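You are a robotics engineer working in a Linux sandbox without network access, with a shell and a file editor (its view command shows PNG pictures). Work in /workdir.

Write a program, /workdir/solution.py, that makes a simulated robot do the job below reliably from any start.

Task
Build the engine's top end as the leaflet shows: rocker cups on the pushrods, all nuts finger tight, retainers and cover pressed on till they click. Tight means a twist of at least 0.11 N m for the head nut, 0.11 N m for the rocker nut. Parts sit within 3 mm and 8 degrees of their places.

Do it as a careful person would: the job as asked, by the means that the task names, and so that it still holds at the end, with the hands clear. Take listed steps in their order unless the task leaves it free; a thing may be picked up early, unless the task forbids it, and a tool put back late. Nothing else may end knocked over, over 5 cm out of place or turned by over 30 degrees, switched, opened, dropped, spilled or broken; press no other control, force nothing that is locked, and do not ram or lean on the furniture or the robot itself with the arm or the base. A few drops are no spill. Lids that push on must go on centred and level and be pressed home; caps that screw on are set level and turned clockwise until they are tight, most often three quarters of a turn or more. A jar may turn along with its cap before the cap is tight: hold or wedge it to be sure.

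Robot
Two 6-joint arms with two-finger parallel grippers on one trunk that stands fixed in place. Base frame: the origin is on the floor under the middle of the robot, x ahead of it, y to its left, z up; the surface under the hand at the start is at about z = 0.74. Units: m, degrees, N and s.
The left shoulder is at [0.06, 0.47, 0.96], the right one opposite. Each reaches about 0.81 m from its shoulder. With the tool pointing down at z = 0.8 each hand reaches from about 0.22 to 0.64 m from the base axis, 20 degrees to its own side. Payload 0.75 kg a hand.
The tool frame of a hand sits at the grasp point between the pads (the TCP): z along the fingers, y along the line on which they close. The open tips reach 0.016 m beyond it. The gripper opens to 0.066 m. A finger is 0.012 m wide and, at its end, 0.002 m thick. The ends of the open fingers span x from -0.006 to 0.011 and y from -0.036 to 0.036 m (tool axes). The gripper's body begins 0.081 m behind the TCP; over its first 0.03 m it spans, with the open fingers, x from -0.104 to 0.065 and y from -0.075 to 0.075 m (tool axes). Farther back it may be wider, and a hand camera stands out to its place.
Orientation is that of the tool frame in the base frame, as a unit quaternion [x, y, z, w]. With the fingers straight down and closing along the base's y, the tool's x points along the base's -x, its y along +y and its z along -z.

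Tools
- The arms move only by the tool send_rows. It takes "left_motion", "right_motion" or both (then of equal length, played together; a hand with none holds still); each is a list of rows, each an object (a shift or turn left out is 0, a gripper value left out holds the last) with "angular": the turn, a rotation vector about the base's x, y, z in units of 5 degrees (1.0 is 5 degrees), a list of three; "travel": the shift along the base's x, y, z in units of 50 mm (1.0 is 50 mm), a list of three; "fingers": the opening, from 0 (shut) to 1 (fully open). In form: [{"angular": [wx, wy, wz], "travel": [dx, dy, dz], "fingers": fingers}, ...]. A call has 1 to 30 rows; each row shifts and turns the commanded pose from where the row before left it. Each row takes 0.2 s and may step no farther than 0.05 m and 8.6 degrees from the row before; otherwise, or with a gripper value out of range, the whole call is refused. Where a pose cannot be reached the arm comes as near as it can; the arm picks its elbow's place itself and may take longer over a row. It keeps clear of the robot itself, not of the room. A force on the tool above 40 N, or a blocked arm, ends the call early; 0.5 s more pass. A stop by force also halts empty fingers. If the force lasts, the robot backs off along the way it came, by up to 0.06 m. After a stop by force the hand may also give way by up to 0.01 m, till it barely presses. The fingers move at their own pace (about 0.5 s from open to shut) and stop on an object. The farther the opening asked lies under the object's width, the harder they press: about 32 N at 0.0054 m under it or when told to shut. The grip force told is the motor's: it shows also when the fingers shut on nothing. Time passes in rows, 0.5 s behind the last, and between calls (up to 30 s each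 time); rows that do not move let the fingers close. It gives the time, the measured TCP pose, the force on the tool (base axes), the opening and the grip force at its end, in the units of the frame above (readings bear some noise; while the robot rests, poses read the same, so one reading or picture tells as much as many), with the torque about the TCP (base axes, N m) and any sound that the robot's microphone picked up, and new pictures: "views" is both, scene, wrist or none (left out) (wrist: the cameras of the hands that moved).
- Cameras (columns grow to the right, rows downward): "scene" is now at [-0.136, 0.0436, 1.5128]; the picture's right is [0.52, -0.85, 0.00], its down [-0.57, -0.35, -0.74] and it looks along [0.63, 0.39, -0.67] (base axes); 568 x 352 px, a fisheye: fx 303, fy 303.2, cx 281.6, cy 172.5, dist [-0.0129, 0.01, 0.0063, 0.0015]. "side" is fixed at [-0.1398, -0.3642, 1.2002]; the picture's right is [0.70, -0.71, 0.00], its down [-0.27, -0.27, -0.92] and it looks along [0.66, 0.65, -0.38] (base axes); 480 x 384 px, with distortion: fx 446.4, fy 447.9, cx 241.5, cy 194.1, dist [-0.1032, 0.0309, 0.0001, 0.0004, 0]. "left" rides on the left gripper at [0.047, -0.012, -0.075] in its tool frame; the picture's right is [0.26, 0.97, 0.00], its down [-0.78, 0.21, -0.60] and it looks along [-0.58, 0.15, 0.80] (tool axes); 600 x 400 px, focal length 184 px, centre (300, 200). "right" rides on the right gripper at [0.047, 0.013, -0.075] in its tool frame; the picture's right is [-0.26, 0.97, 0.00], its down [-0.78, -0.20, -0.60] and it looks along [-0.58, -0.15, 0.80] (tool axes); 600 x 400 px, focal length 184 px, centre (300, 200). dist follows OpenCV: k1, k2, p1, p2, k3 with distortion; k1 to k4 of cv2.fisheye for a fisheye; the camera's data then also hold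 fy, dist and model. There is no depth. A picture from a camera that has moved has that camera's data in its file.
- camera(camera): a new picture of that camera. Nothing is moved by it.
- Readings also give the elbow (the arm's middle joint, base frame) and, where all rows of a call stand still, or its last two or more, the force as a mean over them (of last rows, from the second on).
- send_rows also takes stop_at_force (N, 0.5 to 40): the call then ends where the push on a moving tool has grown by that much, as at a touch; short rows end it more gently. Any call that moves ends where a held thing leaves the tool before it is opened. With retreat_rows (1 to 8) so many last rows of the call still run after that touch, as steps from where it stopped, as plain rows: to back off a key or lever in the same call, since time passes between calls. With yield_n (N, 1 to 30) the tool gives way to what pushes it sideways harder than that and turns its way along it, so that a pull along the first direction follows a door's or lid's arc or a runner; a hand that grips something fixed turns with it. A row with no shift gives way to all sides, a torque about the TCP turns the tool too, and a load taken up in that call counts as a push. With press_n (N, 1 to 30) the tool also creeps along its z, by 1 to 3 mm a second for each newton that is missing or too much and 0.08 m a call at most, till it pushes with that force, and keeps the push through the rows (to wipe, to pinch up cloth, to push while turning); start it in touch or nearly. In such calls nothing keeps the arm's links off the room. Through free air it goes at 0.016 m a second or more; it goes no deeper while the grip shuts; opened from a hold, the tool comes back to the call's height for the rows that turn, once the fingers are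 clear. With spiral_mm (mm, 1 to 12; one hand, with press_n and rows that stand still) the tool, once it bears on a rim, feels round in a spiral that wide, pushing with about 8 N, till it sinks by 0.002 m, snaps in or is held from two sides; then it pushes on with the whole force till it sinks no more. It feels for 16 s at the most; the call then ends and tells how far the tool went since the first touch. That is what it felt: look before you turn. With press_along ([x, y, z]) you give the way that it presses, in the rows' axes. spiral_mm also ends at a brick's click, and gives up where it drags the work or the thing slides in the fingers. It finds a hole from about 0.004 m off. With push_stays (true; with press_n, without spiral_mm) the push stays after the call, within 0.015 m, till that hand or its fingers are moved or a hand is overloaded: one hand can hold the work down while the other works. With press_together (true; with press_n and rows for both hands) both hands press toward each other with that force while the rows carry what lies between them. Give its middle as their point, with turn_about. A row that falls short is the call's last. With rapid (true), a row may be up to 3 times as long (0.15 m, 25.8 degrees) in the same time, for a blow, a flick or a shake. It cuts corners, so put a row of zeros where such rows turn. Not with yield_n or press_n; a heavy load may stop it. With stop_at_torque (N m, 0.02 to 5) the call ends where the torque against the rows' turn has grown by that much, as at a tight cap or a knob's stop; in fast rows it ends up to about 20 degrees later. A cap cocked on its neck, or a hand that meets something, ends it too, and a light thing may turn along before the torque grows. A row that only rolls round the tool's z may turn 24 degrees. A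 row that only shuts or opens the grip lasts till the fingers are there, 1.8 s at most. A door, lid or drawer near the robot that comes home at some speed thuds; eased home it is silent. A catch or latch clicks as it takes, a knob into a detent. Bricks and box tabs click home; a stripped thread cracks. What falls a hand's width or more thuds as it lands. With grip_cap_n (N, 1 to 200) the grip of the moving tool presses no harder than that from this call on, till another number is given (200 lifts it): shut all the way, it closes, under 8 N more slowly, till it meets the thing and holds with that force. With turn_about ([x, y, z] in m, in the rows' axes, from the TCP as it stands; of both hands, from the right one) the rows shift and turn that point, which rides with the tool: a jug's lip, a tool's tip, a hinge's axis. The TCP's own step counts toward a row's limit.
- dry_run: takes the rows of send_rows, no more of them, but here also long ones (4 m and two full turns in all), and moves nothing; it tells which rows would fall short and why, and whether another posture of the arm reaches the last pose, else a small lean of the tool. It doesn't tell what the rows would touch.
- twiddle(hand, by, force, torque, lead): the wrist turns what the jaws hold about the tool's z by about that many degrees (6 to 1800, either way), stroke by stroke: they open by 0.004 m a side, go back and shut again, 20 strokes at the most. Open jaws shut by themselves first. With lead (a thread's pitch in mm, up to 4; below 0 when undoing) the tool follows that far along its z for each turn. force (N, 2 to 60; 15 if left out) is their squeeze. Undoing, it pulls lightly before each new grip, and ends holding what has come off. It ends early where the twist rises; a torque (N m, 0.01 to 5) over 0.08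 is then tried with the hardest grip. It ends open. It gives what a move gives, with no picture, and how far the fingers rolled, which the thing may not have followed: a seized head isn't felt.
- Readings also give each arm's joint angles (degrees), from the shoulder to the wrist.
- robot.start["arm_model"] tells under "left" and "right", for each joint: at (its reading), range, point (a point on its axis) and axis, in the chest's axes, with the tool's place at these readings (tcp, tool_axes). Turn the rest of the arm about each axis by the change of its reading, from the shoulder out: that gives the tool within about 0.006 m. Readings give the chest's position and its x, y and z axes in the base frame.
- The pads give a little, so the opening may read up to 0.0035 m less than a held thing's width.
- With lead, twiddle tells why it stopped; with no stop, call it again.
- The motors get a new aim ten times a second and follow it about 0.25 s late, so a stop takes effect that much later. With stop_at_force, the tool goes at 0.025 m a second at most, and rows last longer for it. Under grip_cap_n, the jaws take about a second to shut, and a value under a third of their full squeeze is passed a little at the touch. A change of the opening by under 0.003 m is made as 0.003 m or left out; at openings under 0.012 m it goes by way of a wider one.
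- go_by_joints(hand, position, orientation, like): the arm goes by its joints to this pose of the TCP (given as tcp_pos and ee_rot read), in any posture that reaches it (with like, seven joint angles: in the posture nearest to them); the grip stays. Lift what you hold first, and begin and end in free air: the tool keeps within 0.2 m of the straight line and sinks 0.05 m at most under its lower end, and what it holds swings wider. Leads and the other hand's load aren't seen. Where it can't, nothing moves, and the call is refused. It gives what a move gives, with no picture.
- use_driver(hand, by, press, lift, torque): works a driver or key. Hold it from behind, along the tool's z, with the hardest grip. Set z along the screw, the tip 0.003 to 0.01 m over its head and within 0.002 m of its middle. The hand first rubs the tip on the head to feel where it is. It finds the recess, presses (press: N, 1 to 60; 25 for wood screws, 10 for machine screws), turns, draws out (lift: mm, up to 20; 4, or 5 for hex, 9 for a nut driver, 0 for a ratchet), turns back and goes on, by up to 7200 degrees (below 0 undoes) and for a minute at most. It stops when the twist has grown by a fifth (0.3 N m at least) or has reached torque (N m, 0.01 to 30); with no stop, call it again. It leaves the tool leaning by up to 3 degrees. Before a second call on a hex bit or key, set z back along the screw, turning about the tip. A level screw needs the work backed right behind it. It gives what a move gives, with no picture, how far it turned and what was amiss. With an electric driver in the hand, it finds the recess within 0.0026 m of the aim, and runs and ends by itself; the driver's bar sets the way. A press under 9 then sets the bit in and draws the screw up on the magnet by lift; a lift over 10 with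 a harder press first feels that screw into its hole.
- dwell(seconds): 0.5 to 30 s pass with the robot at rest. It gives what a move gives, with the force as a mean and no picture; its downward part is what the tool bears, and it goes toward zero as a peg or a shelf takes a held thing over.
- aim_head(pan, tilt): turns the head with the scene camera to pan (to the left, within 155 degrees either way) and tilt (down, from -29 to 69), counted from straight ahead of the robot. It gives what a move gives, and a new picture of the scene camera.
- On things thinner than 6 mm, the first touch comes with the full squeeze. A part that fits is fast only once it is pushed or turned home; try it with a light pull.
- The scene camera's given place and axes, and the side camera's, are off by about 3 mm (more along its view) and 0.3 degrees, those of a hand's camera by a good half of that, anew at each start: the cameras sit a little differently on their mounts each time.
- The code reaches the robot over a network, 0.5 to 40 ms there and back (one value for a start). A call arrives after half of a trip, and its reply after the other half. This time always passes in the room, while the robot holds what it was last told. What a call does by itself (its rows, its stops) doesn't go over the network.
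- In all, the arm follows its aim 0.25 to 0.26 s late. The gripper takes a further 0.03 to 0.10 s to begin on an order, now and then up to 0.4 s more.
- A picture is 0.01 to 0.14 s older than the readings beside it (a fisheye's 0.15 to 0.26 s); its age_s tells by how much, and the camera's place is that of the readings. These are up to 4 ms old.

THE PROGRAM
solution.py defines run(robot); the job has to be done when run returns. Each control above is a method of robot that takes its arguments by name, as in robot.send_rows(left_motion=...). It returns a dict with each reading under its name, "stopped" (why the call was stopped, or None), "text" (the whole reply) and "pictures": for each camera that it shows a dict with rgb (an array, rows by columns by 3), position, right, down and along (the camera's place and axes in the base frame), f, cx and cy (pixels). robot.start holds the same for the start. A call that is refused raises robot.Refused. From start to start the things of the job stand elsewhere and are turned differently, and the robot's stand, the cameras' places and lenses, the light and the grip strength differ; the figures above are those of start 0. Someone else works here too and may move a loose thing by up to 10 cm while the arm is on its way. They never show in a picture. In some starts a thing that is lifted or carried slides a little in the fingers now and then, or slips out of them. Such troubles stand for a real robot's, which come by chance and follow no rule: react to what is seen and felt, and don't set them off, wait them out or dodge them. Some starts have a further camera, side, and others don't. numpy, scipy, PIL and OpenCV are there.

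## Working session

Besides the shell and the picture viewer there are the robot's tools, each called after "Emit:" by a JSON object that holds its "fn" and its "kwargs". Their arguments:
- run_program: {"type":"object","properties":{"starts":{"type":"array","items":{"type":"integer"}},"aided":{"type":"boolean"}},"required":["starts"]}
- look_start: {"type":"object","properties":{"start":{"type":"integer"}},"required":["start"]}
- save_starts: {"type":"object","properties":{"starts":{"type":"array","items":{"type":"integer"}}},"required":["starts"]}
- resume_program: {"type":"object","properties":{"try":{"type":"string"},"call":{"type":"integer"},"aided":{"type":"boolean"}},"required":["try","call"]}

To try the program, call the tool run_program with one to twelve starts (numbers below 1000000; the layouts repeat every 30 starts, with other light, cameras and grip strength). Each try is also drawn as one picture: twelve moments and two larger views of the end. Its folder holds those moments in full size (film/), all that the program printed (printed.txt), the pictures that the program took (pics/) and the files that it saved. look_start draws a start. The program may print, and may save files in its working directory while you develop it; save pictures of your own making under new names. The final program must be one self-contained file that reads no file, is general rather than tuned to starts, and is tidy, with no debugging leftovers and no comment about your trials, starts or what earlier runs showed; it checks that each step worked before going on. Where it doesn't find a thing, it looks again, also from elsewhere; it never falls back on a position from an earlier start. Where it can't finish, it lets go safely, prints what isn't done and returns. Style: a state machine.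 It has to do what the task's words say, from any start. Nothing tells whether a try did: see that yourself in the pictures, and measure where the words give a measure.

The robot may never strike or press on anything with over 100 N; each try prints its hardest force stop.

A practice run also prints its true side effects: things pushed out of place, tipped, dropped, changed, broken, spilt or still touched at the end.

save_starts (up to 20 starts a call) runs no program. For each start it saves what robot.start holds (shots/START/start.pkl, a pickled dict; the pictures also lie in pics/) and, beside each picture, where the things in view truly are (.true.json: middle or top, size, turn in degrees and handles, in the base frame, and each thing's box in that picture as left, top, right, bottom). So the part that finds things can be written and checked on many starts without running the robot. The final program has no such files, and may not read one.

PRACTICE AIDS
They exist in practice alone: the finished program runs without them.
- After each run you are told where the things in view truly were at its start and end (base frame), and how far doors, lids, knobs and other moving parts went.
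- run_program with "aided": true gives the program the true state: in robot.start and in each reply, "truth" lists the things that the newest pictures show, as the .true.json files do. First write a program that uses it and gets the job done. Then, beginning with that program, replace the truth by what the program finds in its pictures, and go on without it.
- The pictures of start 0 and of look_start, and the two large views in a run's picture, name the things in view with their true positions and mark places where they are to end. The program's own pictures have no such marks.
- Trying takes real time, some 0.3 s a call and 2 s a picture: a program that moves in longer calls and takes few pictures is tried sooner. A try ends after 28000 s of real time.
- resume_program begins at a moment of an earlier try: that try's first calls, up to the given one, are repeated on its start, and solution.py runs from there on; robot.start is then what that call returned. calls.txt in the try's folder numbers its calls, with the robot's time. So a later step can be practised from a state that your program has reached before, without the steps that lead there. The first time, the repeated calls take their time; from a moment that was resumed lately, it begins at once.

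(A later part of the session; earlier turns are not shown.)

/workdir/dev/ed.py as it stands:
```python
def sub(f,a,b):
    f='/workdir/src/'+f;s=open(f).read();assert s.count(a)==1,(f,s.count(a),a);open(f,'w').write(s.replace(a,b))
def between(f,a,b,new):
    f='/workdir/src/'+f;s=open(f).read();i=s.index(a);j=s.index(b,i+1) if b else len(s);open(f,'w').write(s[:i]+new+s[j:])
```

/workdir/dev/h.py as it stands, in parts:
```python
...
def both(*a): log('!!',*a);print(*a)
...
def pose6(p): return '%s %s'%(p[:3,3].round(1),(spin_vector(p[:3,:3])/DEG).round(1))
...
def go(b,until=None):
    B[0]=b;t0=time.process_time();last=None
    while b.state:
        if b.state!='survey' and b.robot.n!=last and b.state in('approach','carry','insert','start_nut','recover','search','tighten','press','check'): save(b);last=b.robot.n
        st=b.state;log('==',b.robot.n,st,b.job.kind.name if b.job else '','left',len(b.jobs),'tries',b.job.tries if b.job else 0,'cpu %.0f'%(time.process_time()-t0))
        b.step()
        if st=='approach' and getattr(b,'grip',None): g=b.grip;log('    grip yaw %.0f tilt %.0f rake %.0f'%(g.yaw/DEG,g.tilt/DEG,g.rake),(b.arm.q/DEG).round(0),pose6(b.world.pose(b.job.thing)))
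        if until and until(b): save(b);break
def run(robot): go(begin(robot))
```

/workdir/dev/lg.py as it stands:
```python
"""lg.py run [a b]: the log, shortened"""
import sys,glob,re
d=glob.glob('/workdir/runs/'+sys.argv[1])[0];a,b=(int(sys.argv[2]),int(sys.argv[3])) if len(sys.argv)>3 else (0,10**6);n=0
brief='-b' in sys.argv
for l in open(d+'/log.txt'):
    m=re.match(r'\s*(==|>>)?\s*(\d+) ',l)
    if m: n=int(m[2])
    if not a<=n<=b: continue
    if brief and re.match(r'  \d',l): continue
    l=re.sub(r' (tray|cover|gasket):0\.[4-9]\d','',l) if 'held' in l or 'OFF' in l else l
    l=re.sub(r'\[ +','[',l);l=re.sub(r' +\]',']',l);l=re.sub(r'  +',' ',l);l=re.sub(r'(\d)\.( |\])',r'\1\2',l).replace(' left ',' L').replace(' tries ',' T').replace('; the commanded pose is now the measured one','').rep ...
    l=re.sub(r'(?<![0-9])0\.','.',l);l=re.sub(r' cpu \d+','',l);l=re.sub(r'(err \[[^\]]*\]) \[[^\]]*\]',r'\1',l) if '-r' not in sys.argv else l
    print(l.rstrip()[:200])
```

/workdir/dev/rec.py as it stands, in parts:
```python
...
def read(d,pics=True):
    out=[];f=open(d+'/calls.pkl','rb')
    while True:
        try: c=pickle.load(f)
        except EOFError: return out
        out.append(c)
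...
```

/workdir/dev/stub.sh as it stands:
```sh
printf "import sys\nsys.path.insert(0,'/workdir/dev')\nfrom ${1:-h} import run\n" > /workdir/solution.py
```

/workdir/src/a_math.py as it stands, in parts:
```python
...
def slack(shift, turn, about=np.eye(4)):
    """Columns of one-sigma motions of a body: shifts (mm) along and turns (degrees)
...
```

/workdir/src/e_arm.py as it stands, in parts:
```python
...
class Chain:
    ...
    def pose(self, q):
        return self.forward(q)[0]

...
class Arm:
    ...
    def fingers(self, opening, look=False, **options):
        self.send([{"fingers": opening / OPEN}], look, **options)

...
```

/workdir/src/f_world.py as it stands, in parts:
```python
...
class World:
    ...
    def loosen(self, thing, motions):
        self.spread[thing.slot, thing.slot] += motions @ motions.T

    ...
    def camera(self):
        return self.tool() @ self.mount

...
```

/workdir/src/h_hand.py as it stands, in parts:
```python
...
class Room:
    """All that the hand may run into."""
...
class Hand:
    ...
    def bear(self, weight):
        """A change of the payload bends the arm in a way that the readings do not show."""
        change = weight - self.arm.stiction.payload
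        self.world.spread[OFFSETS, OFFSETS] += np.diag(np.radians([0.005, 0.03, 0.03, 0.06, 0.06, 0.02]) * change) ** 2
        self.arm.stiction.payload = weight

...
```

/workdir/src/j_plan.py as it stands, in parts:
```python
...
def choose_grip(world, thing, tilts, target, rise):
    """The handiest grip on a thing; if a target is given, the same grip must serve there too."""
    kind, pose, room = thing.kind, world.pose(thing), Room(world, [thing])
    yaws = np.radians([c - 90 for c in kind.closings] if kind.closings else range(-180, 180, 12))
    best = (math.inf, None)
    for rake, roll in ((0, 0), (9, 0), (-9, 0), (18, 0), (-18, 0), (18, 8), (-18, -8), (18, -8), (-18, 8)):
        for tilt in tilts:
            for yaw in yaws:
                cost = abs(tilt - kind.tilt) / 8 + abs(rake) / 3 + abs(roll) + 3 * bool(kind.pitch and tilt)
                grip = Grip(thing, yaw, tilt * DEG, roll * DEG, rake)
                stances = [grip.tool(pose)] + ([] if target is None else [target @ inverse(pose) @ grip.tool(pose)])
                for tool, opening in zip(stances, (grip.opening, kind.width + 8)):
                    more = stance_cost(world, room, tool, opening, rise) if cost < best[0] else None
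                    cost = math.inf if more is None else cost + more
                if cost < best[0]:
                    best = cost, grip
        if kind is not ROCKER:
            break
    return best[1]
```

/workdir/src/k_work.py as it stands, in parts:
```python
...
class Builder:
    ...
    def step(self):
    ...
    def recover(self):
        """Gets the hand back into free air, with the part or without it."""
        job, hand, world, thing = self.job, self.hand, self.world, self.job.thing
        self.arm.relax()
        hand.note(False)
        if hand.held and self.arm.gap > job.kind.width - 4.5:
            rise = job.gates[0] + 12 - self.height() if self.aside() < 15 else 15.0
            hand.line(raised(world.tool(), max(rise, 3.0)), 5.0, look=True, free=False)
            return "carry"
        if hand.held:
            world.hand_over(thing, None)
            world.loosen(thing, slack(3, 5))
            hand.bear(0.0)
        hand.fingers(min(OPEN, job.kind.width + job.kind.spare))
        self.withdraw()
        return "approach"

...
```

View /workdir/runs/034_start1/film.png

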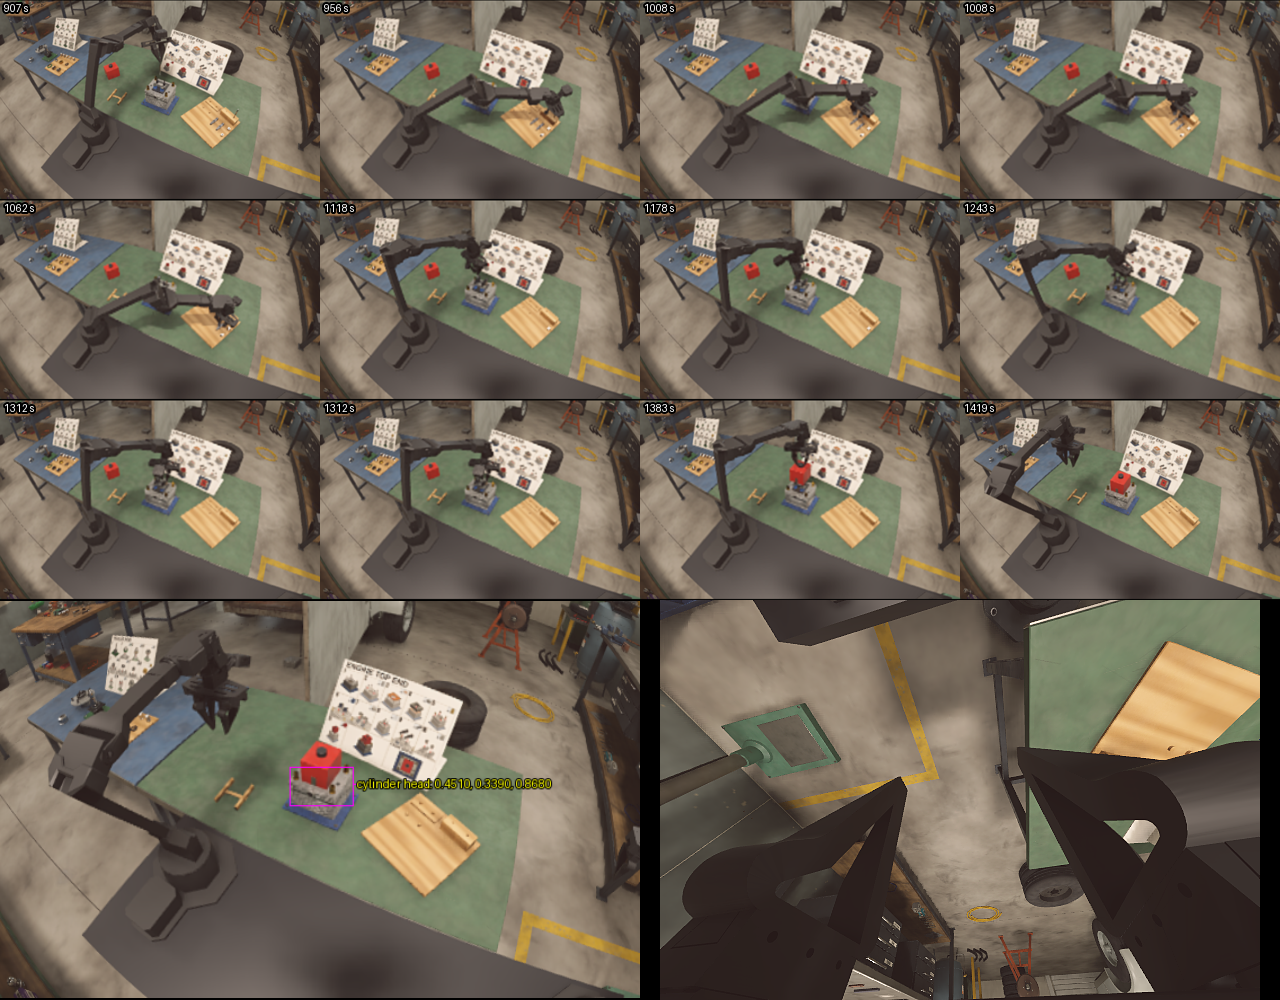

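```bash
cd /workdir; python3 dev/lg.py 034_start1 368 700 | grep -v -E "roll |seen |screw rocker" | cut -c1-185 | head -150
```

```text
== 368 insert pushrod L7 T0
 369 t910 line err [1.3 .1 .5] F[5 0 0] gap 4.8/33N block:.58 head:.65 pushrod:.74 held [53.7 -.4 85.7] 32 OFF [-.1 1.5 82.6] [.2 .2 -110]
 370 t912 line err [-.2 .2 .3] F[5 0 0] gap 4.8/33N block:.58 head:.66 pushrod:.77 held [53.7 -.4 85.7] 32 OFF [-.2 -0 82.4] [.1 .1 -110]
 371 t913 line err [3.2 -.9 1] F[-2 1 -2] gap 4.8/33N block:.60 head:.66 pushrod:.68 held [53.8 -.4 85.7] 32 OFF [.8 3.4 78.1] [-0 .1 -110.1]
 372 t915 line err [-.5 -.7 .2] F[4 0 0] gap 4.8/33N block:.57 head:.66 pushrod:.70 held [53.8 -.4 85.8] 32 OFF [.7 -.8 77.4] [-.2 -.2 -110.1]
 373 t916 line err [1.1 -.1 -.1] F[-4 0 -1] gap 4.8/33N block:.59 head:.67 pushrod:.73 held [53.8 -.4 85.8] 32 OFF [.1 1.2 77.1] [0 0 -110.2]
 374 t918 line err [-.8 .1 -.8] F[6 0 -1] gap 4.8/32N block:.59 head:.66 pushrod:.70 held [53.8 -.3 85.8] 32 OFF [-.1 -.9 76.4] [-.1 -.1 -110.1]
 375 t919 line err [.9 -.1 .4] F[-2 0 -2] gap 4.8/33N block:.56 head:.66 pushrod:.67 held [53.8 -.3 85.8] 32 OFF [.1 1.5 77.6] [.3 .4 -110]
 376 t921 line err [.5 -0 -1.2] F[0 -1 0] gap 4.8/33N block:.59 head:.65 pushrod:.62 held [53.8 -.3 85.9] 32 OFF [-.1 .1 72.9] [-.2 -.2 -110]
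 377 t922 line err [1.2 -.3 1] F[4 0 0] gap 4.8/33N block:.60 head:.66 pushrod:.67 held [53.8 -.3 85.9] 32 OFF [0 1.3 70.4] [-.1 .2 -109.7]
 378 t924 line err [.8 -.2 -1.4] F[-1 -1 -1] gap 4.8/33N block:.58 head:.65 pushrod:.69 held [53.8 -.3 85.8] 32 OFF [-.3 -.1 65.5] [-.6 -.4 -109.7]
 379 t926 line err [.9 -.3 -.8] F[1 0 1] gap 4.8/33N block:.60 head:.63 pushrod:.73 held [53.8 -.3 85.8] 32 OFF [.2 .9 52.7] [-.1 0 -109.7]
 380 t928 line err [1.4 -.2 -.7] F[1 0 1] gap 4.8/33N block:.60 head:.62 pushrod:.80 held [53.8 -.3 85.9] 32 OFF [.1 1.6 41.8] [0 .2 -109.7]
 381 t930 line err [.3 -.2 -1.3] F[5 0 -2] gap 4.8/33N block:.62 head:.63 pushrod:.76 held [53.8 -.3 85.9] 32 OFF [.1 .2 41.2] [-.1 .1 -109.7]
 382 t931 line err [.6 -.1 -.4] F[0 0 1] gap 4.8/33N block:.59 head:.61 pushrod:.73 held [53.8 -.3 85.9] 32 OFF [-0 1 33.1] [.2 .4 -109.7]
 383 t934 line err [.4 0 -.7] F[0 0 0] gap 4.8/33N block:.61 head:.60 pushrod:.59 held [53.8 -.3 85.9] 32 OFF [.1 .6 20.4] [.2 .1 -110]
 384 t936 line err [1.5 -.2 -1.2] F[1 1 1] gap 4.8/33N block:.55 head:.57 pushrod:.53 held [53.8 -.3 85.9] 32 OFF [-.1 1.2 7.2] [-.3 -.1 -109.5]
 385 t938 line err [1.2 -.4 1.8] F[1 2 9] gap 4.8/33N block:.53 head:.48 pushrod:.62 held [53.9 -.3 86.1] 32 OFF [.2 1.3 .6] [-.1 .1 -109.6]
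== 385 release pushrod L7 T0
 386 t940 fingers F[1 0 -1] gap 14.8/0N
 387 t942 line err [1.2 .7 .7] F[0 0 -1] gap 14.8/0N block:.61 head:.65 pushrod:.69 OFF [-.1 1.1 1] [.5 -.4 -109.6]
== 387 check pushrod L7 T0
== 387 next pushrod L6 T0
== 387 approach pushrod L6 T0
 389 t950 travel err [1.6 .2 3.5] F[-4 5 0] gap 19.6/0N tray:.94 pushrod:.86
 grip yaw -48 tilt 40 rake 0 [52 56 37 -4 47 7] [495.4 -92.8 752.3] [.2 -.3 -116.3]
== 389 grasp pushrod L6 T0
 390 t952 line err [-1.1 -.3 -.8] F[1 -1 1] gap 19.6/0N tray:.65 pushrod:.83
 391 t955 line err [.5 .3 -1.5] F[0 1 0] gap 19.6/0N tray:.78 pushrod:.77
 392 t956 line err [.6 -.7 .3] F[4 -5 -2] gap 19.6/0N tray:.80 pushrod:.79
 393 t957 fingers F[1 -2 -1] gap 4.4/33N
== 393 lift pushrod L6 T0
 394 t960 line err [-.4 -.2 1.3] F[1 0 -3] gap 4.4/33N pushrod:.82 held [64.8 -.1 79.9] 39
== 394 carry pushrod L6 T0
 396 t969 travel err [.9 -1.9 -1.1] F[0 0 1] gap 4.4/33N block:.74 head:.59 pushrod:.85 held [64.8 -.1 79.9] 39 OFF [2.2 .7 94] [-.1 -.1 -110.3]
== 396 insert pushrod L6 T0
 397 t971 line err [1.2 -.2 .4] F[5 -1 -1] gap 4.4/33N block:.69 head:.64 pushrod:.81 held [64.9 -0 79.9] 40 OFF [0 1.7 82.6] [.2 .4 -109.9]
 398 t972 line err [-.4 .2 -1.3] F[6 -1 -2] gap 4.4/33N block:.69 head:.63 pushrod:.77 held [64.8 -0 79.9] 40 OFF [-.4 -.1 81] [.1 .2 -109.8]
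 399 t974 line err [1.7 -.6 .9] F[-5 0 -1] gap 4.4/33N block:.69 head:.65 pushrod:.74 held [64.9 -0 80] 40 OFF [.4 1.9 78.1] [-0 .2 -110]
 400 t976 line err [-.9 .2 -.8] F[5 0 0] gap 4.4/33N block:.64 head:.64 pushrod:.73 held [64.9 -0 79.9] 40 OFF [-.4 -1.6 76.4] [-.4 -.2 -110]
 401 t977 line err [-.2 -.2 -1.1] F[-3 0 -1] gap 4.4/33N block:.67 head:.62 pushrod:.73 held [64.9 -0 79.9] 40 OFF [-.1 -.4 76.1] [-.2 0 -110]
 402 t979 line err [1.6 -.2 .5] F[-5 0 -1] gap 4.4/33N block:.67 head:.64 pushrod:.75 held [65 -0 80.1] 40 OFF [0 1.4 72.9] [-.2 -0 -110.1]
 403 t980 line err [1.2 -.6 -1] F[4 -1 0] gap 4.4/33N block:.63 head:.65 pushrod:.82 held [64.9 -0 80] 40 OFF [.2 .9 68.5] [-.3 -0 -109.6]
 404 t982 line err [1.4 .3 .2] F[1 -1 1] gap 4.4/33N block:.61 head:.62 pushrod:.79 held [64.9 -0 80] 40 OFF [-.2 1.1 65.2] [-.1 -.2 -110.1]
 405 t984 line err [.8 .6 .3] F[1 0 1] gap 4.4/33N block:.61 head:.61 pushrod:.79 held [64.9 -0 80] 40 OFF [-.5 .5 53.5] [-0 -.2 -109.7]
 406 t986 line err [1.5 .3 -2.3] F[0 0 1] gap 4.4/33N block:.59 head:.60 pushrod:.73 held [64.9 -0 79.9] 40 OFF [-.1 1 40.2] [-.1 -.4 -109.7]
 407 t988 line err [1.5 .4 -.3] F[1 -1 0] gap 4.4/33N block:.62 head:.57 pushrod:.78 held [64.9 -0 79.9] 40 OFF [-.1 1.3 33.2] [.2 -.2 -109.6]
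 408 t990 line err [2.1 .7 -.7] F[1 0 1] gap 4.4/33N block:.53 head:.55 pushrod:.69 held [64.9 -0 79.9] 40 OFF [-.3 1.7 20.4] [.2 -.4 -109.7]
 409 t992 line err [.9 .5 -.5] F[2 -1 1] gap 4.4/34N block:.59 head:.50 pushrod:.73 held [64.9 -0 79.9] 40 OFF [.1 .9 7.9] [.5 -.2 -109.7]
 410 t994 line err [.8 .3 1.7] F[2 1 6] gap 4.4/33N block:.56 head:.49 pushrod:.61 held [64.9 -0 79.9] 39 OFF [.1 .3 .6] [.1 -.5 -109.4]
== 410 release pushrod L6 T0
 411 t996 fingers F[-1 0 -1] gap 15.2/0N
 412 t999 line err [.1 1 -.2] F[0 0 -2] gap 15.2/0N block:.62 head:.59 pushrod:.80 OFF [.1 .4 1.2] [.3 -.7 -109.4]
== 412 check pushrod L6 T0
== 412 next pushrod L5 T0
== 412 approach rocker L5 T0
 414 t1008 travel err [2.1 -.4 3.4] F[-4 5 1] gap 26.4/0N tray:.68 rocker:.75
 grip yaw 90 tilt 8 rake 0 [51 58 43 -3 73 25] [445 4.8 751.9] [.1 -.4 -116]
== 414 grasp rocker L5 T0
 415 t1010 line err [1.7 -.6 1.5] F[1 -1 1] gap 26.4/0N tray:.70 rocker:.73
 416 t1012 line err [.2 -1.5 .9] F[1 0 0] gap 26.4/0N tray:.63 rocker:.82
 417 t1013 fingers F[-4 4 3] gap 14.4/33N
== 417 lift rocker L5 T0
 418 t1016 line err [1.1 .3 .3] F[2 -2 -2] gap 14.4/33N rocker:.69 held [4.6 0 19.3] 7
== 418 carry rocker L5 T0
 SLIP [.1 -.5 -1.1] [-4.1 2.8 -2.5] [1 .6 -1.4]
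 419 t1022 travel err [.3 -2.2 -.4] F[3 -2 0] gap 14.4/33N block:.76 head:.71 rocker:.68 held [5.7 .7 17.8] 11 OFF [2 -1.3 41.7] [-2.6 4.8 2.8]
== 419 insert rocker L5 T0
 420 t1024 line err [1.3 .1 .8] F[3 -1 -1] gap 14.4/32N block:.72 head:.69 rocker:.63 held [5.8 .7 17.7] 11 OFF [-.2 1.1 22.8] [-0 .2 .2]
 421 t1026 line err [-.4 .4 .5] F[1 0 -1] gap 14.4/33N block:.73 head:.69 rocker:.63 held [5.9 .7 17.5] 12 OFF [-.5 -.6 22.5] [-.5 .3 .2]
 422 t1028 line err [-.3 .1 -.3] F[3 0 0] gap 14.4/33N block:.72 head:.71 rocker:.64 held [6 .7 17.4] 12 OFF [-.1 -.4 21.7] [-.2 .2 .2]
 423 t1029 line err [.2 .1 .5] F[0 0 1] gap 14.4/33N block:.71 head:.70 rocker:.57 held [6 .6 17.3] 12 OFF [-.2 .1 14.2] [.1 .1 .2]
 424 t1032 line err [.1 0 .9] F[0 1 1] gap 14.4/33N block:.71 head:.68 rocker:.53 held [6 .6 17.2] 12 OFF [-.1 .1 3.2] [.1 .1 .3]
 425 t1033 line err [.2 .1 3.9] F[-5 1 5] gap 14.4/33N block:.70 head:.68 rocker:.52 held [6 .6 17.2] 12 OFF [-.1 .2 2.9] [-.1 .1 .4]
== 425 release rocker L5 T0
 426 t1035 fingers F[-1 0 0] gap 24.4/0N
 427 t1038 line err [-.8 .3 .1] F[0 -1 -2] gap 24.4/0N block:.74 head:.72 rocker:.62 OFF [.1 -.2 2.5] [2.4 -.5 .3]
== 427 check rocker L5 T0
!! check: the rocker is not home
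== 427 recover rocker L5 T1
 429 t1039 fingers F[0 -1 0] gap 24.4/0N
 430 t1040 line err [-.8 -.1 .4] F[1 0 -2] gap 24.4/0N block:.75 head:.72 rocker:.65 OFF [.1 -.1 2.4] [2.7 -.6 .3]
== 430 approach rocker L5 T1
 431 t1042 travel err [-.3 .9 1.9] F[-4 1 -2] gap 24.4/0N block:.75 head:.72 rocker:.57 OFF [.2 .1 2.1] [3.1 -.3 .4]
 grip yaw 90 tilt 0 rake 0 [15 13 93 1 75 15] [455.3 355.5 895.5] [2.3 -2.7 -90.1]
== 431 grasp rocker L5 T1
 432 t1045 line err [.5 -.1 1.2] F[0 0 2] gap 24.4/0N block:.77 head:.68 rocker:.51 OFF [.2 .2 2] [3.1 -0 .4]
 433 t1047 line err [1.4 -.5 .6] F[1 0 1] gap 24.4/0N block:.76 head:.64 rocker:.46 OFF [.2 .3 1.7] [3.1 .1 .4]
 434 t1048 fingers F[1 -1 7] gap 14.4/33N
== 434 insert rocker L5 T1
 435 t1049 line err [.1 -0 2.9] F[-3 1 3] gap 14.4/33N block:.70 head:.64 rocker:.57 held [3.3 .1 18.9] 3 OFF [-.1 .9 1.4] [.7 .7 .9]
== 435 release rocker L5 T1
 436 t1051 fingers F[1 0 0] gap 24.4/0N
 437 t1054 line err [.2 .5 .4] F[0 0 -3] gap 24.4/0N block:.73 head:.69 rocker:.59 OFF [-.2 .8 2] [-1.4 2.4 1.4]
== 437 check rocker L5 T1
== 437 next rocker L4 T1
== 437 approach rocker L4 T0
 438 t1060 travel err [1.5 .4 .6] F[-3 5 0] gap 24.4/0N tray:.75 rocker:.75
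 grip yaw 90 tilt 12 rake 0 [55 61 38 -5 71 30] [424.2 -35.6 752.4] [0 -.4 -116.4]
== 438 grasp rocker L4 T0
 439 t1062 line err [.6 -.6 1.9] F[0 -1 1] gap 24.4/0N tray:.74 rocker:.78
 440 t1064 line err [.7 1.8 -2.6] F[-4 5 1] gap 24.4/0N tray:.69 rocker:.77
 441 t1065 line err [1.1 .6 .5] F[1 -2 -2] gap 24.4/0N tray:.72 rocker:.79
 442 t1066 fingers F[0 -1 0] gap 14.4/33N
== 442 lift rocker L4 T0
 443 t1068 line err [-.7 1.6 -1.6] F[1 -3 -2] gap 14.4/34N rocker:.74 held [5.1 .2 20.3] 12
== 443 carry rocker L4 T0
 444 t1073 travel err [.6 -1.5 -.6] F[3 -2 0] gap 14.4/33N block:.70 head:.64 rocker:.60 held [5.1 .2 20.5] 12 OFF [1.7 .6 40.1] [.3 0 0]
== 444 insert rocker L4 T0
 445 t1076 line err [.9 -.1 1.6] F[0 0 2] gap 14.4/33N block:.71 head:.63 rocker:.63 held [5.1 .3 20.5] 12 OFF [0 .9 23.4] [.1 .1 .1]
 446 t1078 line err [.2 .2 .2] F[0 1 1] gap 14.4/33N block:.72 head:.64 rocker:.64 held [5.1 .3 20.5] 12 OFF [-.3 .1 22.1] [-.1 .2 0]
 447 t1079 line err [0 .1 .7] F[0 0 1] gap 14.4/33N block:.72 head:.62 rocker:.62 held [5.1 .3 20.5] 12 OFF [-.2 0 14.8] [.1 .3 -.1]
 448 t1082 line err [.6 .2 .4] F[1 -1 1] gap 14.4/32N block:.70 head:.59 rocker:.61 held [5.1 .3 20.4] 12 OFF [-.3 .6 3.2] [.1 .3 -.2]
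 449 t1083 line err [.9 -.5 1.3] F[-2 1 9] gap 14.4/33N block:.72 head:.59 rocker:.62 held [5.1 .3 20.4] 12 OFF [.5 .9 .3] [.4 .2 -.3]
== 449 release rocker L4 T0
 450 t1086 fingers F[1 -1 0] gap 24.4/0N
 451 t1088 line err [-1.9 .9 -.7] F[0 0 -2] gap 24.4/0N block:.72 head:.65 rocker:.52 OFF [.1 .7 1.3] [0 3.4 -.4]
== 451 check rocker L4 T0
== 451 next rocker L3 T0
== 451 approach rocker nut L3 T0
 452 t1095 travel err [2 -1.6 1.5] F[1 -1 1] gap 24.4/0N tray:.74 rockern:.64
 grip yaw 60 tilt 12 rake 0 [58 56 47 0 65 2] [378.1 -59.4 752.4] [0 -.4 -116.8]
== 452 grasp rocker nut L3 T0
 453 t1097 line err [.6 -.7 1.6] F[2 -1 1] gap 24.4/0N tray:.69 rockern:.72
 454 t1099 line err [-.7 1.6 -1.8] F[-2 3 1] gap 24.4/0N tray:.67 rockern:.71
 455 t1100 line err [-.4 1 .1] F[-3 4 1] gap 24.4/0N tray:.65 rockern:.71
 456 t1101 fingers F[0 2 0] gap 12.8/33N
== 456 lift rocker nut L3 T0
 457 t1103 line err [-1.5 2.5 -3.4] F[0 0 -1] gap 12.8/32N rockern:.75 held [1.1 -0 20.2] 12
== 457 carry rocker nut L3 T0
 458 t1110 travel err [-.4 -.4 -.3] F[4 -1 0] gap 12.8/33N block:.74 head:.62 rockern:.91 held [1 0 20.5] 12 OFF [.5 -.2 27.8] [.1 0 10]
== 458 start_nut rocker nut L3 T0
 459 t1113 line err [-.1 .5 .8] F[1 0 1] gap 12.8/33N block:.72 head:.60 rockern:.78 held [.9 0 20.7] 12 OFF [-.5 -0 9.2] [-0 0 10.3]
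 460 t1114 line err [.1 -.1 2.5] F[-3 2 13] gap 12.8/33N block:.71 head:.58 rockern:.78 held [.8 0 20.9] 12 OFF [.1 .2 6.7] [-0 -0 10.4]
== 460 release rocker nut L3 T0
 461 t1116 fingers F[1 1 1] gap 23.2/0N
 462 t1118 line err [-1.8 .5 -1.5] F[0 -1 -2] gap 23.2/0N block:.74 head:.62 rockern:.77 OFF [.1 .2 6.5] [-.3 .3 10.6]
== 462 check rocker nut L3 T0
== 462 approach rocker nut L3 T1
 463 t1121 travel err [-1.7 .4 -.6] F[-2 2 -1] gap 26.0/0N block:.80 head:.66 rockern:.69 OFF [-0 0 6.6] [-.2 .6 10.8]
 grip yaw 60 tilt 0 rake 0 [15 12 92 1 77 -5] [455.3 355.8 912.5] [.4 .5 -79.7]
== 463 grasp rocker nut L3 T1
 464 t1123 line err [.7 -.4 -.3] F[0 -1 1] gap 26.0/0N block:.79 head:.66 rockern:.61 OFF [-0 0 6.6] [-.1 .6 10.8]
 465 t1125 line err [.2 .1 -.1] F[0 -1 1] gap 26.0/0N block:.78 head:.63 rockern:.67 OFF [0 -.1 6.9] [.3 .4 10.3]
 466 t1126 fingers F[1 0 6] gap 12.8/33N
 469 t1135 line err [.5 .8 -.1] F[0 0 -2] gap 23.2/0N block:.75 head:.47 rockern:.65 OFF [-.2 .1 5.9] [-0 -.3 -78.8]
 470 t1136 fingers F[-1 0 0] gap 12.8/33N
 473 t1146 line err [-.8 .7 -.1] F[1 0 1] gap 23.2/0N block:.75 head:.48 rockern:.63 OFF [-.2 .1 5] [-0 -.3 -78]
 474 t1147 line err [-.9 .1 -.7] F[-4 0 0] gap 23.2/0N block:.74 head:.48 rockern:.62 OFF [-.2 .1 4.9] [-.1 -.4 -77.9]
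 475 t1148 fingers F[-4 1 0] gap 12.8/33N
```

```bash
cd /workdir/dev; cat > /tmp/e.py <<'E'
from ed import *
sub('j_plan.py','Room(world, [thing])','Room(world, [thing] + [other for other in world.things if other.kind is STAND and thing.kind is GASKET])')
sub('k_work.py','''            world.loosen(thing, slack(3, 5))
            hand.bear(0.0)
''','''            world.loosen(thing, slack(3, 5))
            hand.bear(0.0)
            hand.fingers(OPEN, look=True)
            return "search"
''')
E
PYTHONPATH=. python3 /tmp/e.py; python3 - <<'E'
s=open('h.py').read()
s=s.replace("""        b.step()
""","""        b.step()
        if b.state=='recover' and b.hand.held and b.arm.gap<b.job.kind.width-4.5:
            r=b.robot.camera(camera='scene');key=b.job.kind.name.split()[-1]
            both('DROP',b.job.kind.name,'at',b.robot.n,'t',b.arm.reply['t'],pose6(b.world.pose(b.job.thing)),'home',pose6(b.job.home),[(t['centre'],t.get('size'),t.get('yaw')) for t in r.get('truth',[]) if t['name'].endswith(key) or key=='rocker' and t['name']=='rocker arm'])
""")
open('h.py','w').write(s)
E
sh stub.sh
```

```text
(no output)
```

Emit:
{"fn": "run_program", "kwargs": {"starts": [30,32,33,34,35,44,53,55], "aided": true}}

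```text
start 30: the program ran to its end; ended at 1356 s after 575 calls; force stops 0; side effects: none; picture: runs/035_start30/film.png
truly, at the start (base frame, m): locating dowel middle [0.566, 0.089, 0.76], turned -111.0 degrees; locating dowel middle [0.548, 0.042, 0.76], turned -111.0 degrees; copper head gasket middle [0.355, 0.532, 0.755], turned -76.0 degrees; cylinder head middle [0.53, 0.536, 0.784], turned -76.0 degrees; valve spring middle [0.51, 0.11, 0.761], turned -111.0 degrees; engine pushrod middle [0.522, -0.023, 0.805], turned -111.0 degrees; rocker arm middle [0.444, 0.018, 0.757], turned -111.0 degrees; valve spring middle [0.492, 0.064, 0.761], turned -111.0 degrees; engine pushrod middle [0.503, -0.075, 0.805], turned -111.0 degrees; rocker arm middle [0.427, -0.024, 0.757], turned -111.0 degrees; head nut middle [0.398, 0.153, 0.761], turned -111.0 degrees; head nut middle [0.377, 0.099, 0.761], turned -111.0 degrees; head nut middle [0.356, 0.045, 0.761], turned -111.0 degrees; head nut middle [0.335, -0.009, 0.761], turned -111.0 degrees; spring retainer middle [0.454, 0.132, 0.754], turned -111.0 degrees; rocker nut middle [0.439, -0.074, 0.757], turned -111.0 degrees
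truly, at the end (base frame, m): locating dowel middle [0.445, 0.394, 0.824], turned -80.0 degrees; locating dowel middle [0.445, 0.286, 0.824], turned -68.0 degrees; copper head gasket middle [0.455, 0.34, 0.823], turned -90.0 degrees; cylinder head middle [0.452, 0.34, 0.868], turned -91.0 degrees; valve spring middle [0.432, 0.361, 0.871], turned -90.0 degrees; engine pushrod middle [0.482, 0.361, 0.841], turned -58.0 degrees; rocker arm middle [0.457, 0.36, 0.9], turned -92.0 degrees; valve spring middle [0.432, 0.319, 0.871], turned -72.0 degrees; engine pushrod middle [0.482, 0.319, 0.841], turned -58.0 degrees; rocker arm middle [0.457, 0.319, 0.9], turned -91.0 degrees; head nut middle [0.412, 0.394, 0.865], turned -89.0 degrees; head nut middle [0.498, 0.286, 0.865], turned -94.0 degrees; head nut middle [0.412, 0.286, 0.865], turned -110.0 degrees; head nut middle [0.498, 0.394, 0.865], turned -90.0 degrees; spring retainer middle [0.432, 0.361, 0.886], turned -88.0 degrees; rocker nut middle [0.455, 0.319, 0.912], turned -110.0 degrees
The top end is built.

start 32: the program ran to its end; ended at 875 s after 379 calls; force stops 0; side effects: none; picture: runs/035_start32/film.png
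truly, at the start (base frame, m): locating dowel middle [0.512, 0.155, 0.76], turned -108.0 degrees; locating dowel middle [0.496, 0.108, 0.76], turned -108.0 degrees; copper head gasket middle [0.33, 0.576, 0.755], turned -113.0 degrees; cylinder head middle [0.505, 0.534, 0.784], turned -65.0 degrees; valve spring middle [0.455, 0.174, 0.761], turned -108.0 degrees; engine pushrod middle [0.474, 0.041, 0.805], turned -108.0 degrees; rocker arm middle [0.394, 0.078, 0.757], turned -108.0 degrees; valve spring middle [0.439, 0.127, 0.761], turned -108.0 degrees; engine pushrod middle [0.457, -0.011, 0.805], turned -108.0 degrees; rocker arm middle [0.38, 0.036, 0.757], turned -108.0 degrees; head nut middle [0.341, 0.211, 0.761], turned -108.0 degrees; head nut middle [0.323, 0.156, 0.761], turned -108.0 degrees; head nut middle [0.305, 0.101, 0.761], turned -108.0 degrees; head nut middle [0.287, 0.046, 0.761], turned -108.0 degrees; spring retainer middle [0.398, 0.193, 0.754], turned -108.0 degrees; rocker nut middle [0.393, -0.013, 0.757], turned -108.0 degrees
truly, at the end (base frame, m): locating dowel middle [0.445, 0.394, 0.824], turned -82.0 degrees; locating dowel middle [0.445, 0.286, 0.824], turned -50.0 degrees; copper head gasket middle [0.455, 0.34, 0.823], turned -90.0 degrees; cylinder head middle [0.451, 0.339, 0.868], turned -90.0 degrees; valve spring middle [0.431, 0.36, 0.871], turned -100.0 degrees; engine pushrod middle [0.475, 0.041, 0.805], turned -108.0 degrees; rocker arm middle [0.394, 0.078, 0.757], turned -108.0 degrees; valve spring middle [0.432, 0.318, 0.871], turned -58.0 degrees; engine pushrod middle [0.457, -0.011, 0.805], turned -108.0 degrees; rocker arm middle [0.38, 0.035, 0.757], turned -108.0 degrees; head nut middle [0.412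, 0.394, 0.865], turned -27.0 degrees; head nut middle [0.498, 0.286, 0.865], turned -91.0 degrees; head nut middle [0.412, 0.286, 0.865], turned -113.0 degrees; head nut middle [0.498, 0.394, 0.865], turned -87.0 degrees; spring retainer middle [0.398, 0.193, 0.754], turned -108.0 degrees; rocker nut middle [0.394, -0.013, 0.757], turned -108.0 degrees
check: the spring is not home
check: the spring is not home
check: the spring is not home
check: the spring is not home
check: the spring is not home
check: the spring is not home
check: the spring is not home
Not done: spring, retainer, retainer, pushrod, pushrod, rocker, rocker, rocker nut, rocker nut, cover

start 33: the program ran to its end; ended at 557 s after 235 calls; force stops 0; side effects: none; picture: runs/035_start33/film.png
truly, at the start (base frame, m): locating dowel middle [0.553, 0.103, 0.76], turned -83.0 degrees; copper head gasket middle [0.433, 0.564, 0.755], turned -105.0 degrees; cylinder head middle [0.593, 0.566, 0.784], turned -87.0 degrees; valve spring middle [0.488, 0.145, 0.761], turned -83.0 degrees; engine pushrod middle [0.561, 0.033, 0.805], turned -83.0 degrees; rocker arm middle [0.473, 0.032, 0.757], turned -83.0 degrees; valve spring middle [0.494, 0.095, 0.761], turned -83.0 degrees; engine pushrod middle [0.568, -0.022, 0.805], turned -83.0 degrees; rocker arm middle [0.478, -0.012, 0.757], turned -83.0 degrees; head nut middle [0.368, 0.131, 0.761], turned -83.0 degrees; head nut middle [0.375, 0.073, 0.761], turned -83.0 degrees; head nut middle [0.382, 0.016, 0.761], turned -83.0 degrees; head nut middle [0.389, -0.042, 0.761], turned -83.0 degrees; spring retainer middle [0.428, 0.138, 0.754], turned -83.0 degrees; rocker nut middle [0.511, -0.051, 0.757], turned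 -83.0 degrees; spring retainer middle [0.434, 0.088, 0.754], turned -83.0 degrees
truly, at the end (base frame, m): locating dowel middle [0.495, 0.286, 0.824], turned -62.0 degrees; copper head gasket middle [0.505, 0.34, 0.823], turned -89.0 degrees; cylinder head middle [0.502, 0.341, 0.868], turned -90.0 degrees; valve spring middle [0.487, 0.145, 0.761], turned -83.0 degrees; engine pushrod middle [0.561, 0.033, 0.805], turned -83.0 degrees; rocker arm middle [0.472, 0.033, 0.757], turned -83.0 degrees; valve spring middle [0.493, 0.096, 0.761], turned -83.0 degrees; engine pushrod middle [0.568, -0.021, 0.805], turned -83.0 degrees; rocker arm middle [0.478, -0.012, 0.757], turned -83.0 degrees; head nut middle [0.462, 0.394, 0.865], turned -89.0 degrees; head nut middle [0.548, 0.286, 0.865], turned -91.0 degrees; head nut middle [0.462, 0.286, 0.865], turned -52.0 degrees; head nut middle [0.389, -0.042, 0.761], turned -83.0 degrees; spring retainer middle [0.428, 0.138, 0.754], turned -83.0 degrees; rocker nut middle [0.511, -0.05, 0.757], turned -83.0 degrees; spring retainer middle [0.434, 0.088, 0.754], turned -83.0 degrees
approach: it found no way there; nothing moved
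recover: it found no way there; nothing moved
recover: it found no way there; nothing moved
recover: it found no way there; nothing moved
recover: it found no way there; nothing moved
recover: it found no way there; nothing moved
recover: it found no way there; nothing moved
finish: it found no way there; nothing moved
Not done: head nut, spring, spring, retainer, retainer, pushrod, pushrod, rocker, rocker, rocker nut, rocker nut, cover

start 34: the program ran to its end; ended at 613 s after 285 calls; force stops 0; side effects: none; picture: runs/035_start34/film.png
truly, at the start (base frame, m): locating dowel middle [0.513, 0.194, 0.76], turned -93.0 degrees; locating dowel middle [0.51, 0.144, 0.76], turned -93.0 degrees; copper head gasket middle [0.322, 0.485, 0.755], turned -121.0 degrees; cylinder head middle [0.529, 0.512, 0.784], turned -83.0 degrees; valve spring middle [0.453, 0.197, 0.761], turned -93.0 degrees; engine pushrod middle [0.507, 0.075, 0.805], turned -93.0 degrees; rocker arm middle [0.419, 0.089, 0.757], turned -93.0 degrees; valve spring middle [0.45, 0.147, 0.761], turned -93.0 degrees; engine pushrod middle [0.504, 0.02, 0.805], turned -93.0 degrees; rocker arm middle [0.417, 0.044, 0.757], turned -93.0 degrees; head nut middle [0.333, 0.204, 0.761], turned -93.0 degrees; head nut middle [0.33, 0.146, 0.761], turned -93.0 degrees; head nut middle [0.327, 0.088, 0.761], turned -93.0 degrees; head nut middle [0.324, 0.03, 0.761], turned -93.0 degrees; spring retainer middle [0.393, 0.2, 0.754], turned -93.0 degrees; rocker nut middle [0.443, 0.001, 0.757], turned -93.0 degrees
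truly, at the end (base frame, m): locating dowel middle [0.445, 0.394, 0.824], turned -104.0 degrees; locating dowel middle [0.445, 0.286, 0.824], turned -57.0 degrees; copper head gasket middle [0.456, 0.339, 0.823], turned -90.0 degrees; cylinder head middle [0.452, 0.34, 0.868], turned -90.0 degrees; valve spring middle [0.455, 0.197, 0.761], turned -93.0 degrees; engine pushrod middle [0.508, 0.074, 0.805], turned -93.0 degrees; rocker arm middle [0.42, 0.089, 0.757], turned -93.0 degrees; valve spring middle [0.452, 0.147, 0.761], turned -93.0 degrees; engine pushrod middle [0.505, 0.019, 0.805], turned -93.0 degrees; rocker arm middle [0.418, 0.044, 0.757], turned -93.0 degrees; head nut middle [0.412, 0.394, 0.865], turned -92.0 degrees; head nut middle [0.498, 0.286, 0.865], turned -93.0 degrees; head nut middle [0.412, 0.286, 0.865], turned -51.0 degrees; head nut middle [0.324, 0.032, 0.761], turned -94.0 degrees; spring retainer middle [0.395, 0.2, 0.754], turned -93.0 degrees; rocker nut middle [0.444, 0.0, 0.757], turned -93.0 degrees
carry: the arm was stopped on its way
carry: the arm was stopped on its way
carry: the arm was stopped on its way
carry: the arm was stopped on its way
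carry: the arm was stopped on its way
carry: the arm was stopped on its way
carry: the arm was stopped on its way
Not done: head nut, spring, spring, retainer, retainer, pushrod, pushrod, rocker, rocker, rocker nut, rocker nut, cover

start 35: the program ran to its end; ended at 1358 s after 594 calls; force stops 0; side effects: none; picture: runs/035_start35/film.png
truly, at the start (base frame, m): locating dowel middle [0.536, 0.134, 0.76], turned -110.0 degrees; locating dowel middle [0.519, 0.087, 0.76], turned -110.0 degrees; copper head gasket middle [0.295, 0.498, 0.755], turned -93.0 degrees; cylinder head middle [0.499, 0.54, 0.784], turned -83.0 degrees; valve spring middle [0.479, 0.154, 0.761], turned -110.0 degrees; engine pushrod middle [0.495, 0.021, 0.805], turned -110.0 degrees; rocker arm middle [0.415, 0.06, 0.757], turned -110.0 degrees; valve spring middle [0.462, 0.107, 0.761], turned -110.0 degrees; engine pushrod middle [0.477, -0.031, 0.805], turned -110.0 degrees; rocker arm middle [0.4, 0.018, 0.757], turned -110.0 degrees; head nut middle [0.366, 0.194, 0.761], turned -110.0 degrees; head nut middle [0.347, 0.14, 0.761], turned -110.0 degrees; head nut middle [0.327, 0.085, 0.761], turned -110.0 degrees; head nut middle [0.307, 0.031, 0.761], turned -110.0 degrees; spring retainer middle [0.423, 0.174, 0.754], turned -110.0 degrees; rocker nut middle [0.413, -0.032, 0.757], turned -110.0 degrees
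truly, at the end (base frame, m): locating dowel middle [0.445, 0.394, 0.824], turned -91.0 degrees; locating dowel middle [0.445, 0.286, 0.824], turned -43.0 degrees; copper head gasket middle [0.455, 0.341, 0.823], turned -90.0 degrees; cylinder head middle [0.451, 0.34, 0.868], turned -90.0 degrees; valve spring middle [0.431, 0.361, 0.871], turned -90.0 degrees; engine pushrod middle [0.48, 0.361, 0.841], turned -58.0 degrees; rocker arm middle [0.456, 0.362, 0.9], turned -90.0 degrees; valve spring middle [0.432, 0.319, 0.871], turned -74.0 degrees; engine pushrod middle [0.481, 0.32, 0.841], turned -59.0 degrees; rocker arm middle [0.456, 0.32, 0.9], turned -91.0 degrees; head nut middle [0.412, 0.394, 0.865], turned -30.0 degrees; head nut middle [0.498, 0.286, 0.865], turned -104.0 degrees; head nut middle [0.412, 0.286, 0.865], turned -126.0 degrees; head nut middle [0.498, 0.394, 0.865], turned -88.0 degrees; spring retainer middle [0.431, 0.361, 0.886], turned -129.0 degrees; rocker nut middle [0.455, 0.319, 0.912], turned -101.0 degrees
The top end is built.

start 44: the program ran to its end; ended at 1287 s after 567 calls; force stops 0; side effects: none; picture: runs/035_start44/film.png
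truly, at the start (base frame, m): locating dowel middle [0.518, 0.158, 0.76], turned -89.0 degrees; locating dowel middle [0.518, 0.108, 0.76], turned -89.0 degrees; copper head gasket middle [0.383, 0.55, 0.755], turned -68.0 degrees; cylinder head middle [0.555, 0.559, 0.784], turned -97.0 degrees; valve spring middle [0.458, 0.157, 0.761], turned -89.0 degrees; engine pushrod middle [0.519, 0.038, 0.805], turned -89.0 degrees; rocker arm middle [0.431, 0.047, 0.757], turned -89.0 degrees; valve spring middle [0.458, 0.107, 0.761], turned -89.0 degrees; engine pushrod middle [0.52, -0.017, 0.805], turned -89.0 degrees; rocker arm middle [0.431, 0.002, 0.757], turned -89.0 degrees; head nut middle [0.338, 0.156, 0.761], turned -89.0 degrees; head nut middle [0.339, 0.098, 0.761], turned -89.0 degrees; head nut middle [0.339, 0.04, 0.761], turned -89.0 degrees; head nut middle [0.34, -0.018, 0.761], turned -89.0 degrees; spring retainer middle [0.398, 0.156, 0.754], turned -89.0 degrees; rocker nut middle [0.46, -0.04, 0.757], turned -89.0 degrees
truly, at the end (base frame, m): locating dowel middle [0.445, 0.394, 0.824], turned -70.0 degrees; locating dowel middle [0.445, 0.286, 0.824], turned -49.0 degrees; copper head gasket middle [0.455, 0.34, 0.823], turned -90.0 degrees; cylinder head middle [0.451, 0.339, 0.868], turned -90.0 degrees; valve spring middle [0.431, 0.36, 0.871], turned -30.0 degrees; engine pushrod middle [0.48, 0.361, 0.841], turned -39.0 degrees; rocker arm middle [0.456, 0.361, 0.9], turned -90.0 degrees; valve spring middle [0.431, 0.318, 0.871], turned -59.0 degrees; engine pushrod middle [0.48, 0.318, 0.841], turned -39.0 degrees; rocker arm middle [0.457, 0.318, 0.9], turned -91.0 degrees; head nut middle [0.412, 0.394, 0.865], turned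 -91.0 degrees; head nut middle [0.498, 0.286, 0.865], turned -95.0 degrees; head nut middle [0.412, 0.286, 0.865], turned -108.0 degrees; head nut middle [0.498, 0.394, 0.865], turned -29.0 degrees; spring retainer middle [0.431, 0.36, 0.886], turned -57.0 degrees; rocker nut middle [0.455, 0.318, 0.912], turned -102.0 degrees
The top end is built.

start 53: the program ran to its end; ended at 111 s after 44 calls; force stops 0; side effects: none; picture: runs/035_start53/film.png
truly, at the start (base frame, m): locating dowel middle [0.512, 0.184, 0.76], turned -83.0 degrees; locating dowel middle [0.518, 0.135, 0.76], turned -83.0 degrees; copper head gasket middle [0.374, 0.55, 0.755], turned -67.0 degrees; cylinder head middle [0.6, 0.523, 0.784], turned -91.0 degrees; valve spring middle [0.452, 0.177, 0.761], turned -83.0 degrees; engine pushrod middle [0.526, 0.065, 0.805], turned -83.0 degrees; rocker arm middle [0.437, 0.065, 0.757], turned -83.0 degrees; valve spring middle [0.458, 0.128, 0.761], turned -83.0 degrees; engine pushrod middle [0.532, 0.011, 0.805], turned -83.0 degrees; rocker arm middle [0.442, 0.02, 0.757], turned -83.0 degrees; head nut middle [0.333, 0.163, 0.761], turned -83.0 degrees; head nut middle [0.34, 0.106, 0.761], turned -83.0 degrees; head nut middle [0.347, 0.048, 0.761], turned -83.0 degrees; head nut middle [0.354, -0.009, 0.761], turned -83.0 degrees; spring retainer middle [0.393, 0.17, 0.754], turned -83.0 degrees; rocker nut middle [0.475, -0.018, 0.757], turned -83.0 degrees
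truly, at the end (base frame, m): locating dowel middle [0.495, 0.394, 0.824], turned -67.0 degrees; locating dowel middle [0.518, 0.135, 0.76], turned -83.0 degrees; copper head gasket middle [0.374, 0.55, 0.755], turned -67.0 degrees; cylinder head middle [0.6, 0.523, 0.784], turned -91.0 degrees; valve spring middle [0.452, 0.177, 0.761], turned -83.0 degrees; engine pushrod middle [0.526, 0.065, 0.805], turned -83.0 degrees; rocker arm middle [0.437, 0.065, 0.757], turned -83.0 degrees; valve spring middle [0.458, 0.128, 0.761], turned -83.0 degrees; engine pushrod middle [0.532, 0.011, 0.805], turned -83.0 degrees; rocker arm middle [0.442, 0.02, 0.757], turned -83.0 degrees; head nut middle [0.333, 0.163, 0.761], turned -83.0 degrees; head nut middle [0.34, 0.106, 0.761], turned -83.0 degrees; head nut middle [0.347, 0.048, 0.761], turned -83.0 degrees; head nut middle [0.354, -0.009, 0.761], turned -83.0 degrees; spring retainer middle [0.393, 0.17, 0.754], turned -83.0 degrees; rocker nut middle [0.475, -0.018, 0.757], turned -83.0 degrees
check: the dowel is not home
approach: there is no free way
approach: there is no free way
approach: there is no free way
approach: there is no free way
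approach: there is no free way
Not done: dowel, dowel, gasket, head, head nut, head nut, head nut, head nut, spring, spring, retainer, retainer, pushrod, pushrod, rocker, rocker, rocker nut, rocker nut, cover

start 55: the program ran to its end; ended at 1049 s after 413 calls; force stops 0; side effects: none; picture: runs/035_start55/film.png
truly, at the start (base frame, m): locating dowel middle [0.554, 0.15, 0.76], turned -88.0 degrees; locating dowel middle [0.556, 0.1, 0.76], turned -88.0 degrees; copper head gasket middle [0.417, 0.518, 0.755], turned -60.0 degrees; cylinder head middle [0.576, 0.526, 0.784], turned -86.0 degrees; valve spring middle [0.494, 0.148, 0.761], turned -88.0 degrees; engine pushrod middle [0.558, 0.03, 0.805], turned -88.0 degrees; rocker arm middle [0.47, 0.037, 0.757], turned -88.0 degrees; valve spring middle [0.496, 0.098, 0.761], turned -88.0 degrees; engine pushrod middle [0.561, -0.025, 0.805], turned -88.0 degrees; rocker arm middle [0.472, -0.008, 0.757], turned -88.0 degrees; head nut middle [0.374, 0.143, 0.761], turned -88.0 degrees; head nut middle [0.376, 0.085, 0.761], turned -88.0 degrees; head nut middle [0.378, 0.027, 0.761], turned -88.0 degrees; head nut middle [0.381, -0.031, 0.761], turned -88.0 degrees; spring retainer middle [0.434, 0.145, 0.754], turned -88.0 degrees; rocker nut middle [0.501, -0.049, 0.757], turned -88.0 degrees
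truly, at the end (base frame, m): locating dowel middle [0.495, 0.394, 0.824], turned -60.0 degrees; copper head gasket middle [0.506, 0.34, 0.823], turned -90.0 degrees; cylinder head middle [0.502, 0.34, 0.868], turned -90.0 degrees; valve spring middle [0.482, 0.361, 0.871], turned -46.0 degrees; engine pushrod middle [0.558, 0.03, 0.805], turned -88.0 degrees; rocker arm middle [0.47, 0.037, 0.757], turned -88.0 degrees; valve spring middle [0.482, 0.319, 0.871], turned -60.0 degrees; engine pushrod middle [0.561, -0.025, 0.805], turned -88.0 degrees; rocker arm middle [0.472, -0.008, 0.757], turned -88.0 degrees; head nut middle [0.462, 0.394, 0.865], turned -91.0 degrees; head nut middle [0.548, 0.286, 0.865], turned -94.0 degrees; head nut middle [0.462, 0.286, 0.865], turned -49.0 degrees; head nut middle [0.548, 0.394, 0.865], turned -30.0 degrees; spring retainer middle [0.484, 0.361, 0.892], turned -61.0 degrees; rocker nut middle [0.502, -0.049, 0.757], turned -88.0 degrees; spring retainer middle [0.436, 0.095, 0.754], turned -88.0 degrees
insert: the retainer does not go home
insert: the retainer does not go home
insert: the retainer does not go home
insert: the retainer does not go home
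insert: the retainer does not go home
insert: the retainer does not go home
insert: the retainer does not go home
Not done: retainer, retainer, pushrod, pushrod, rocker, rocker, rocker nut, rocker nut, cover
```

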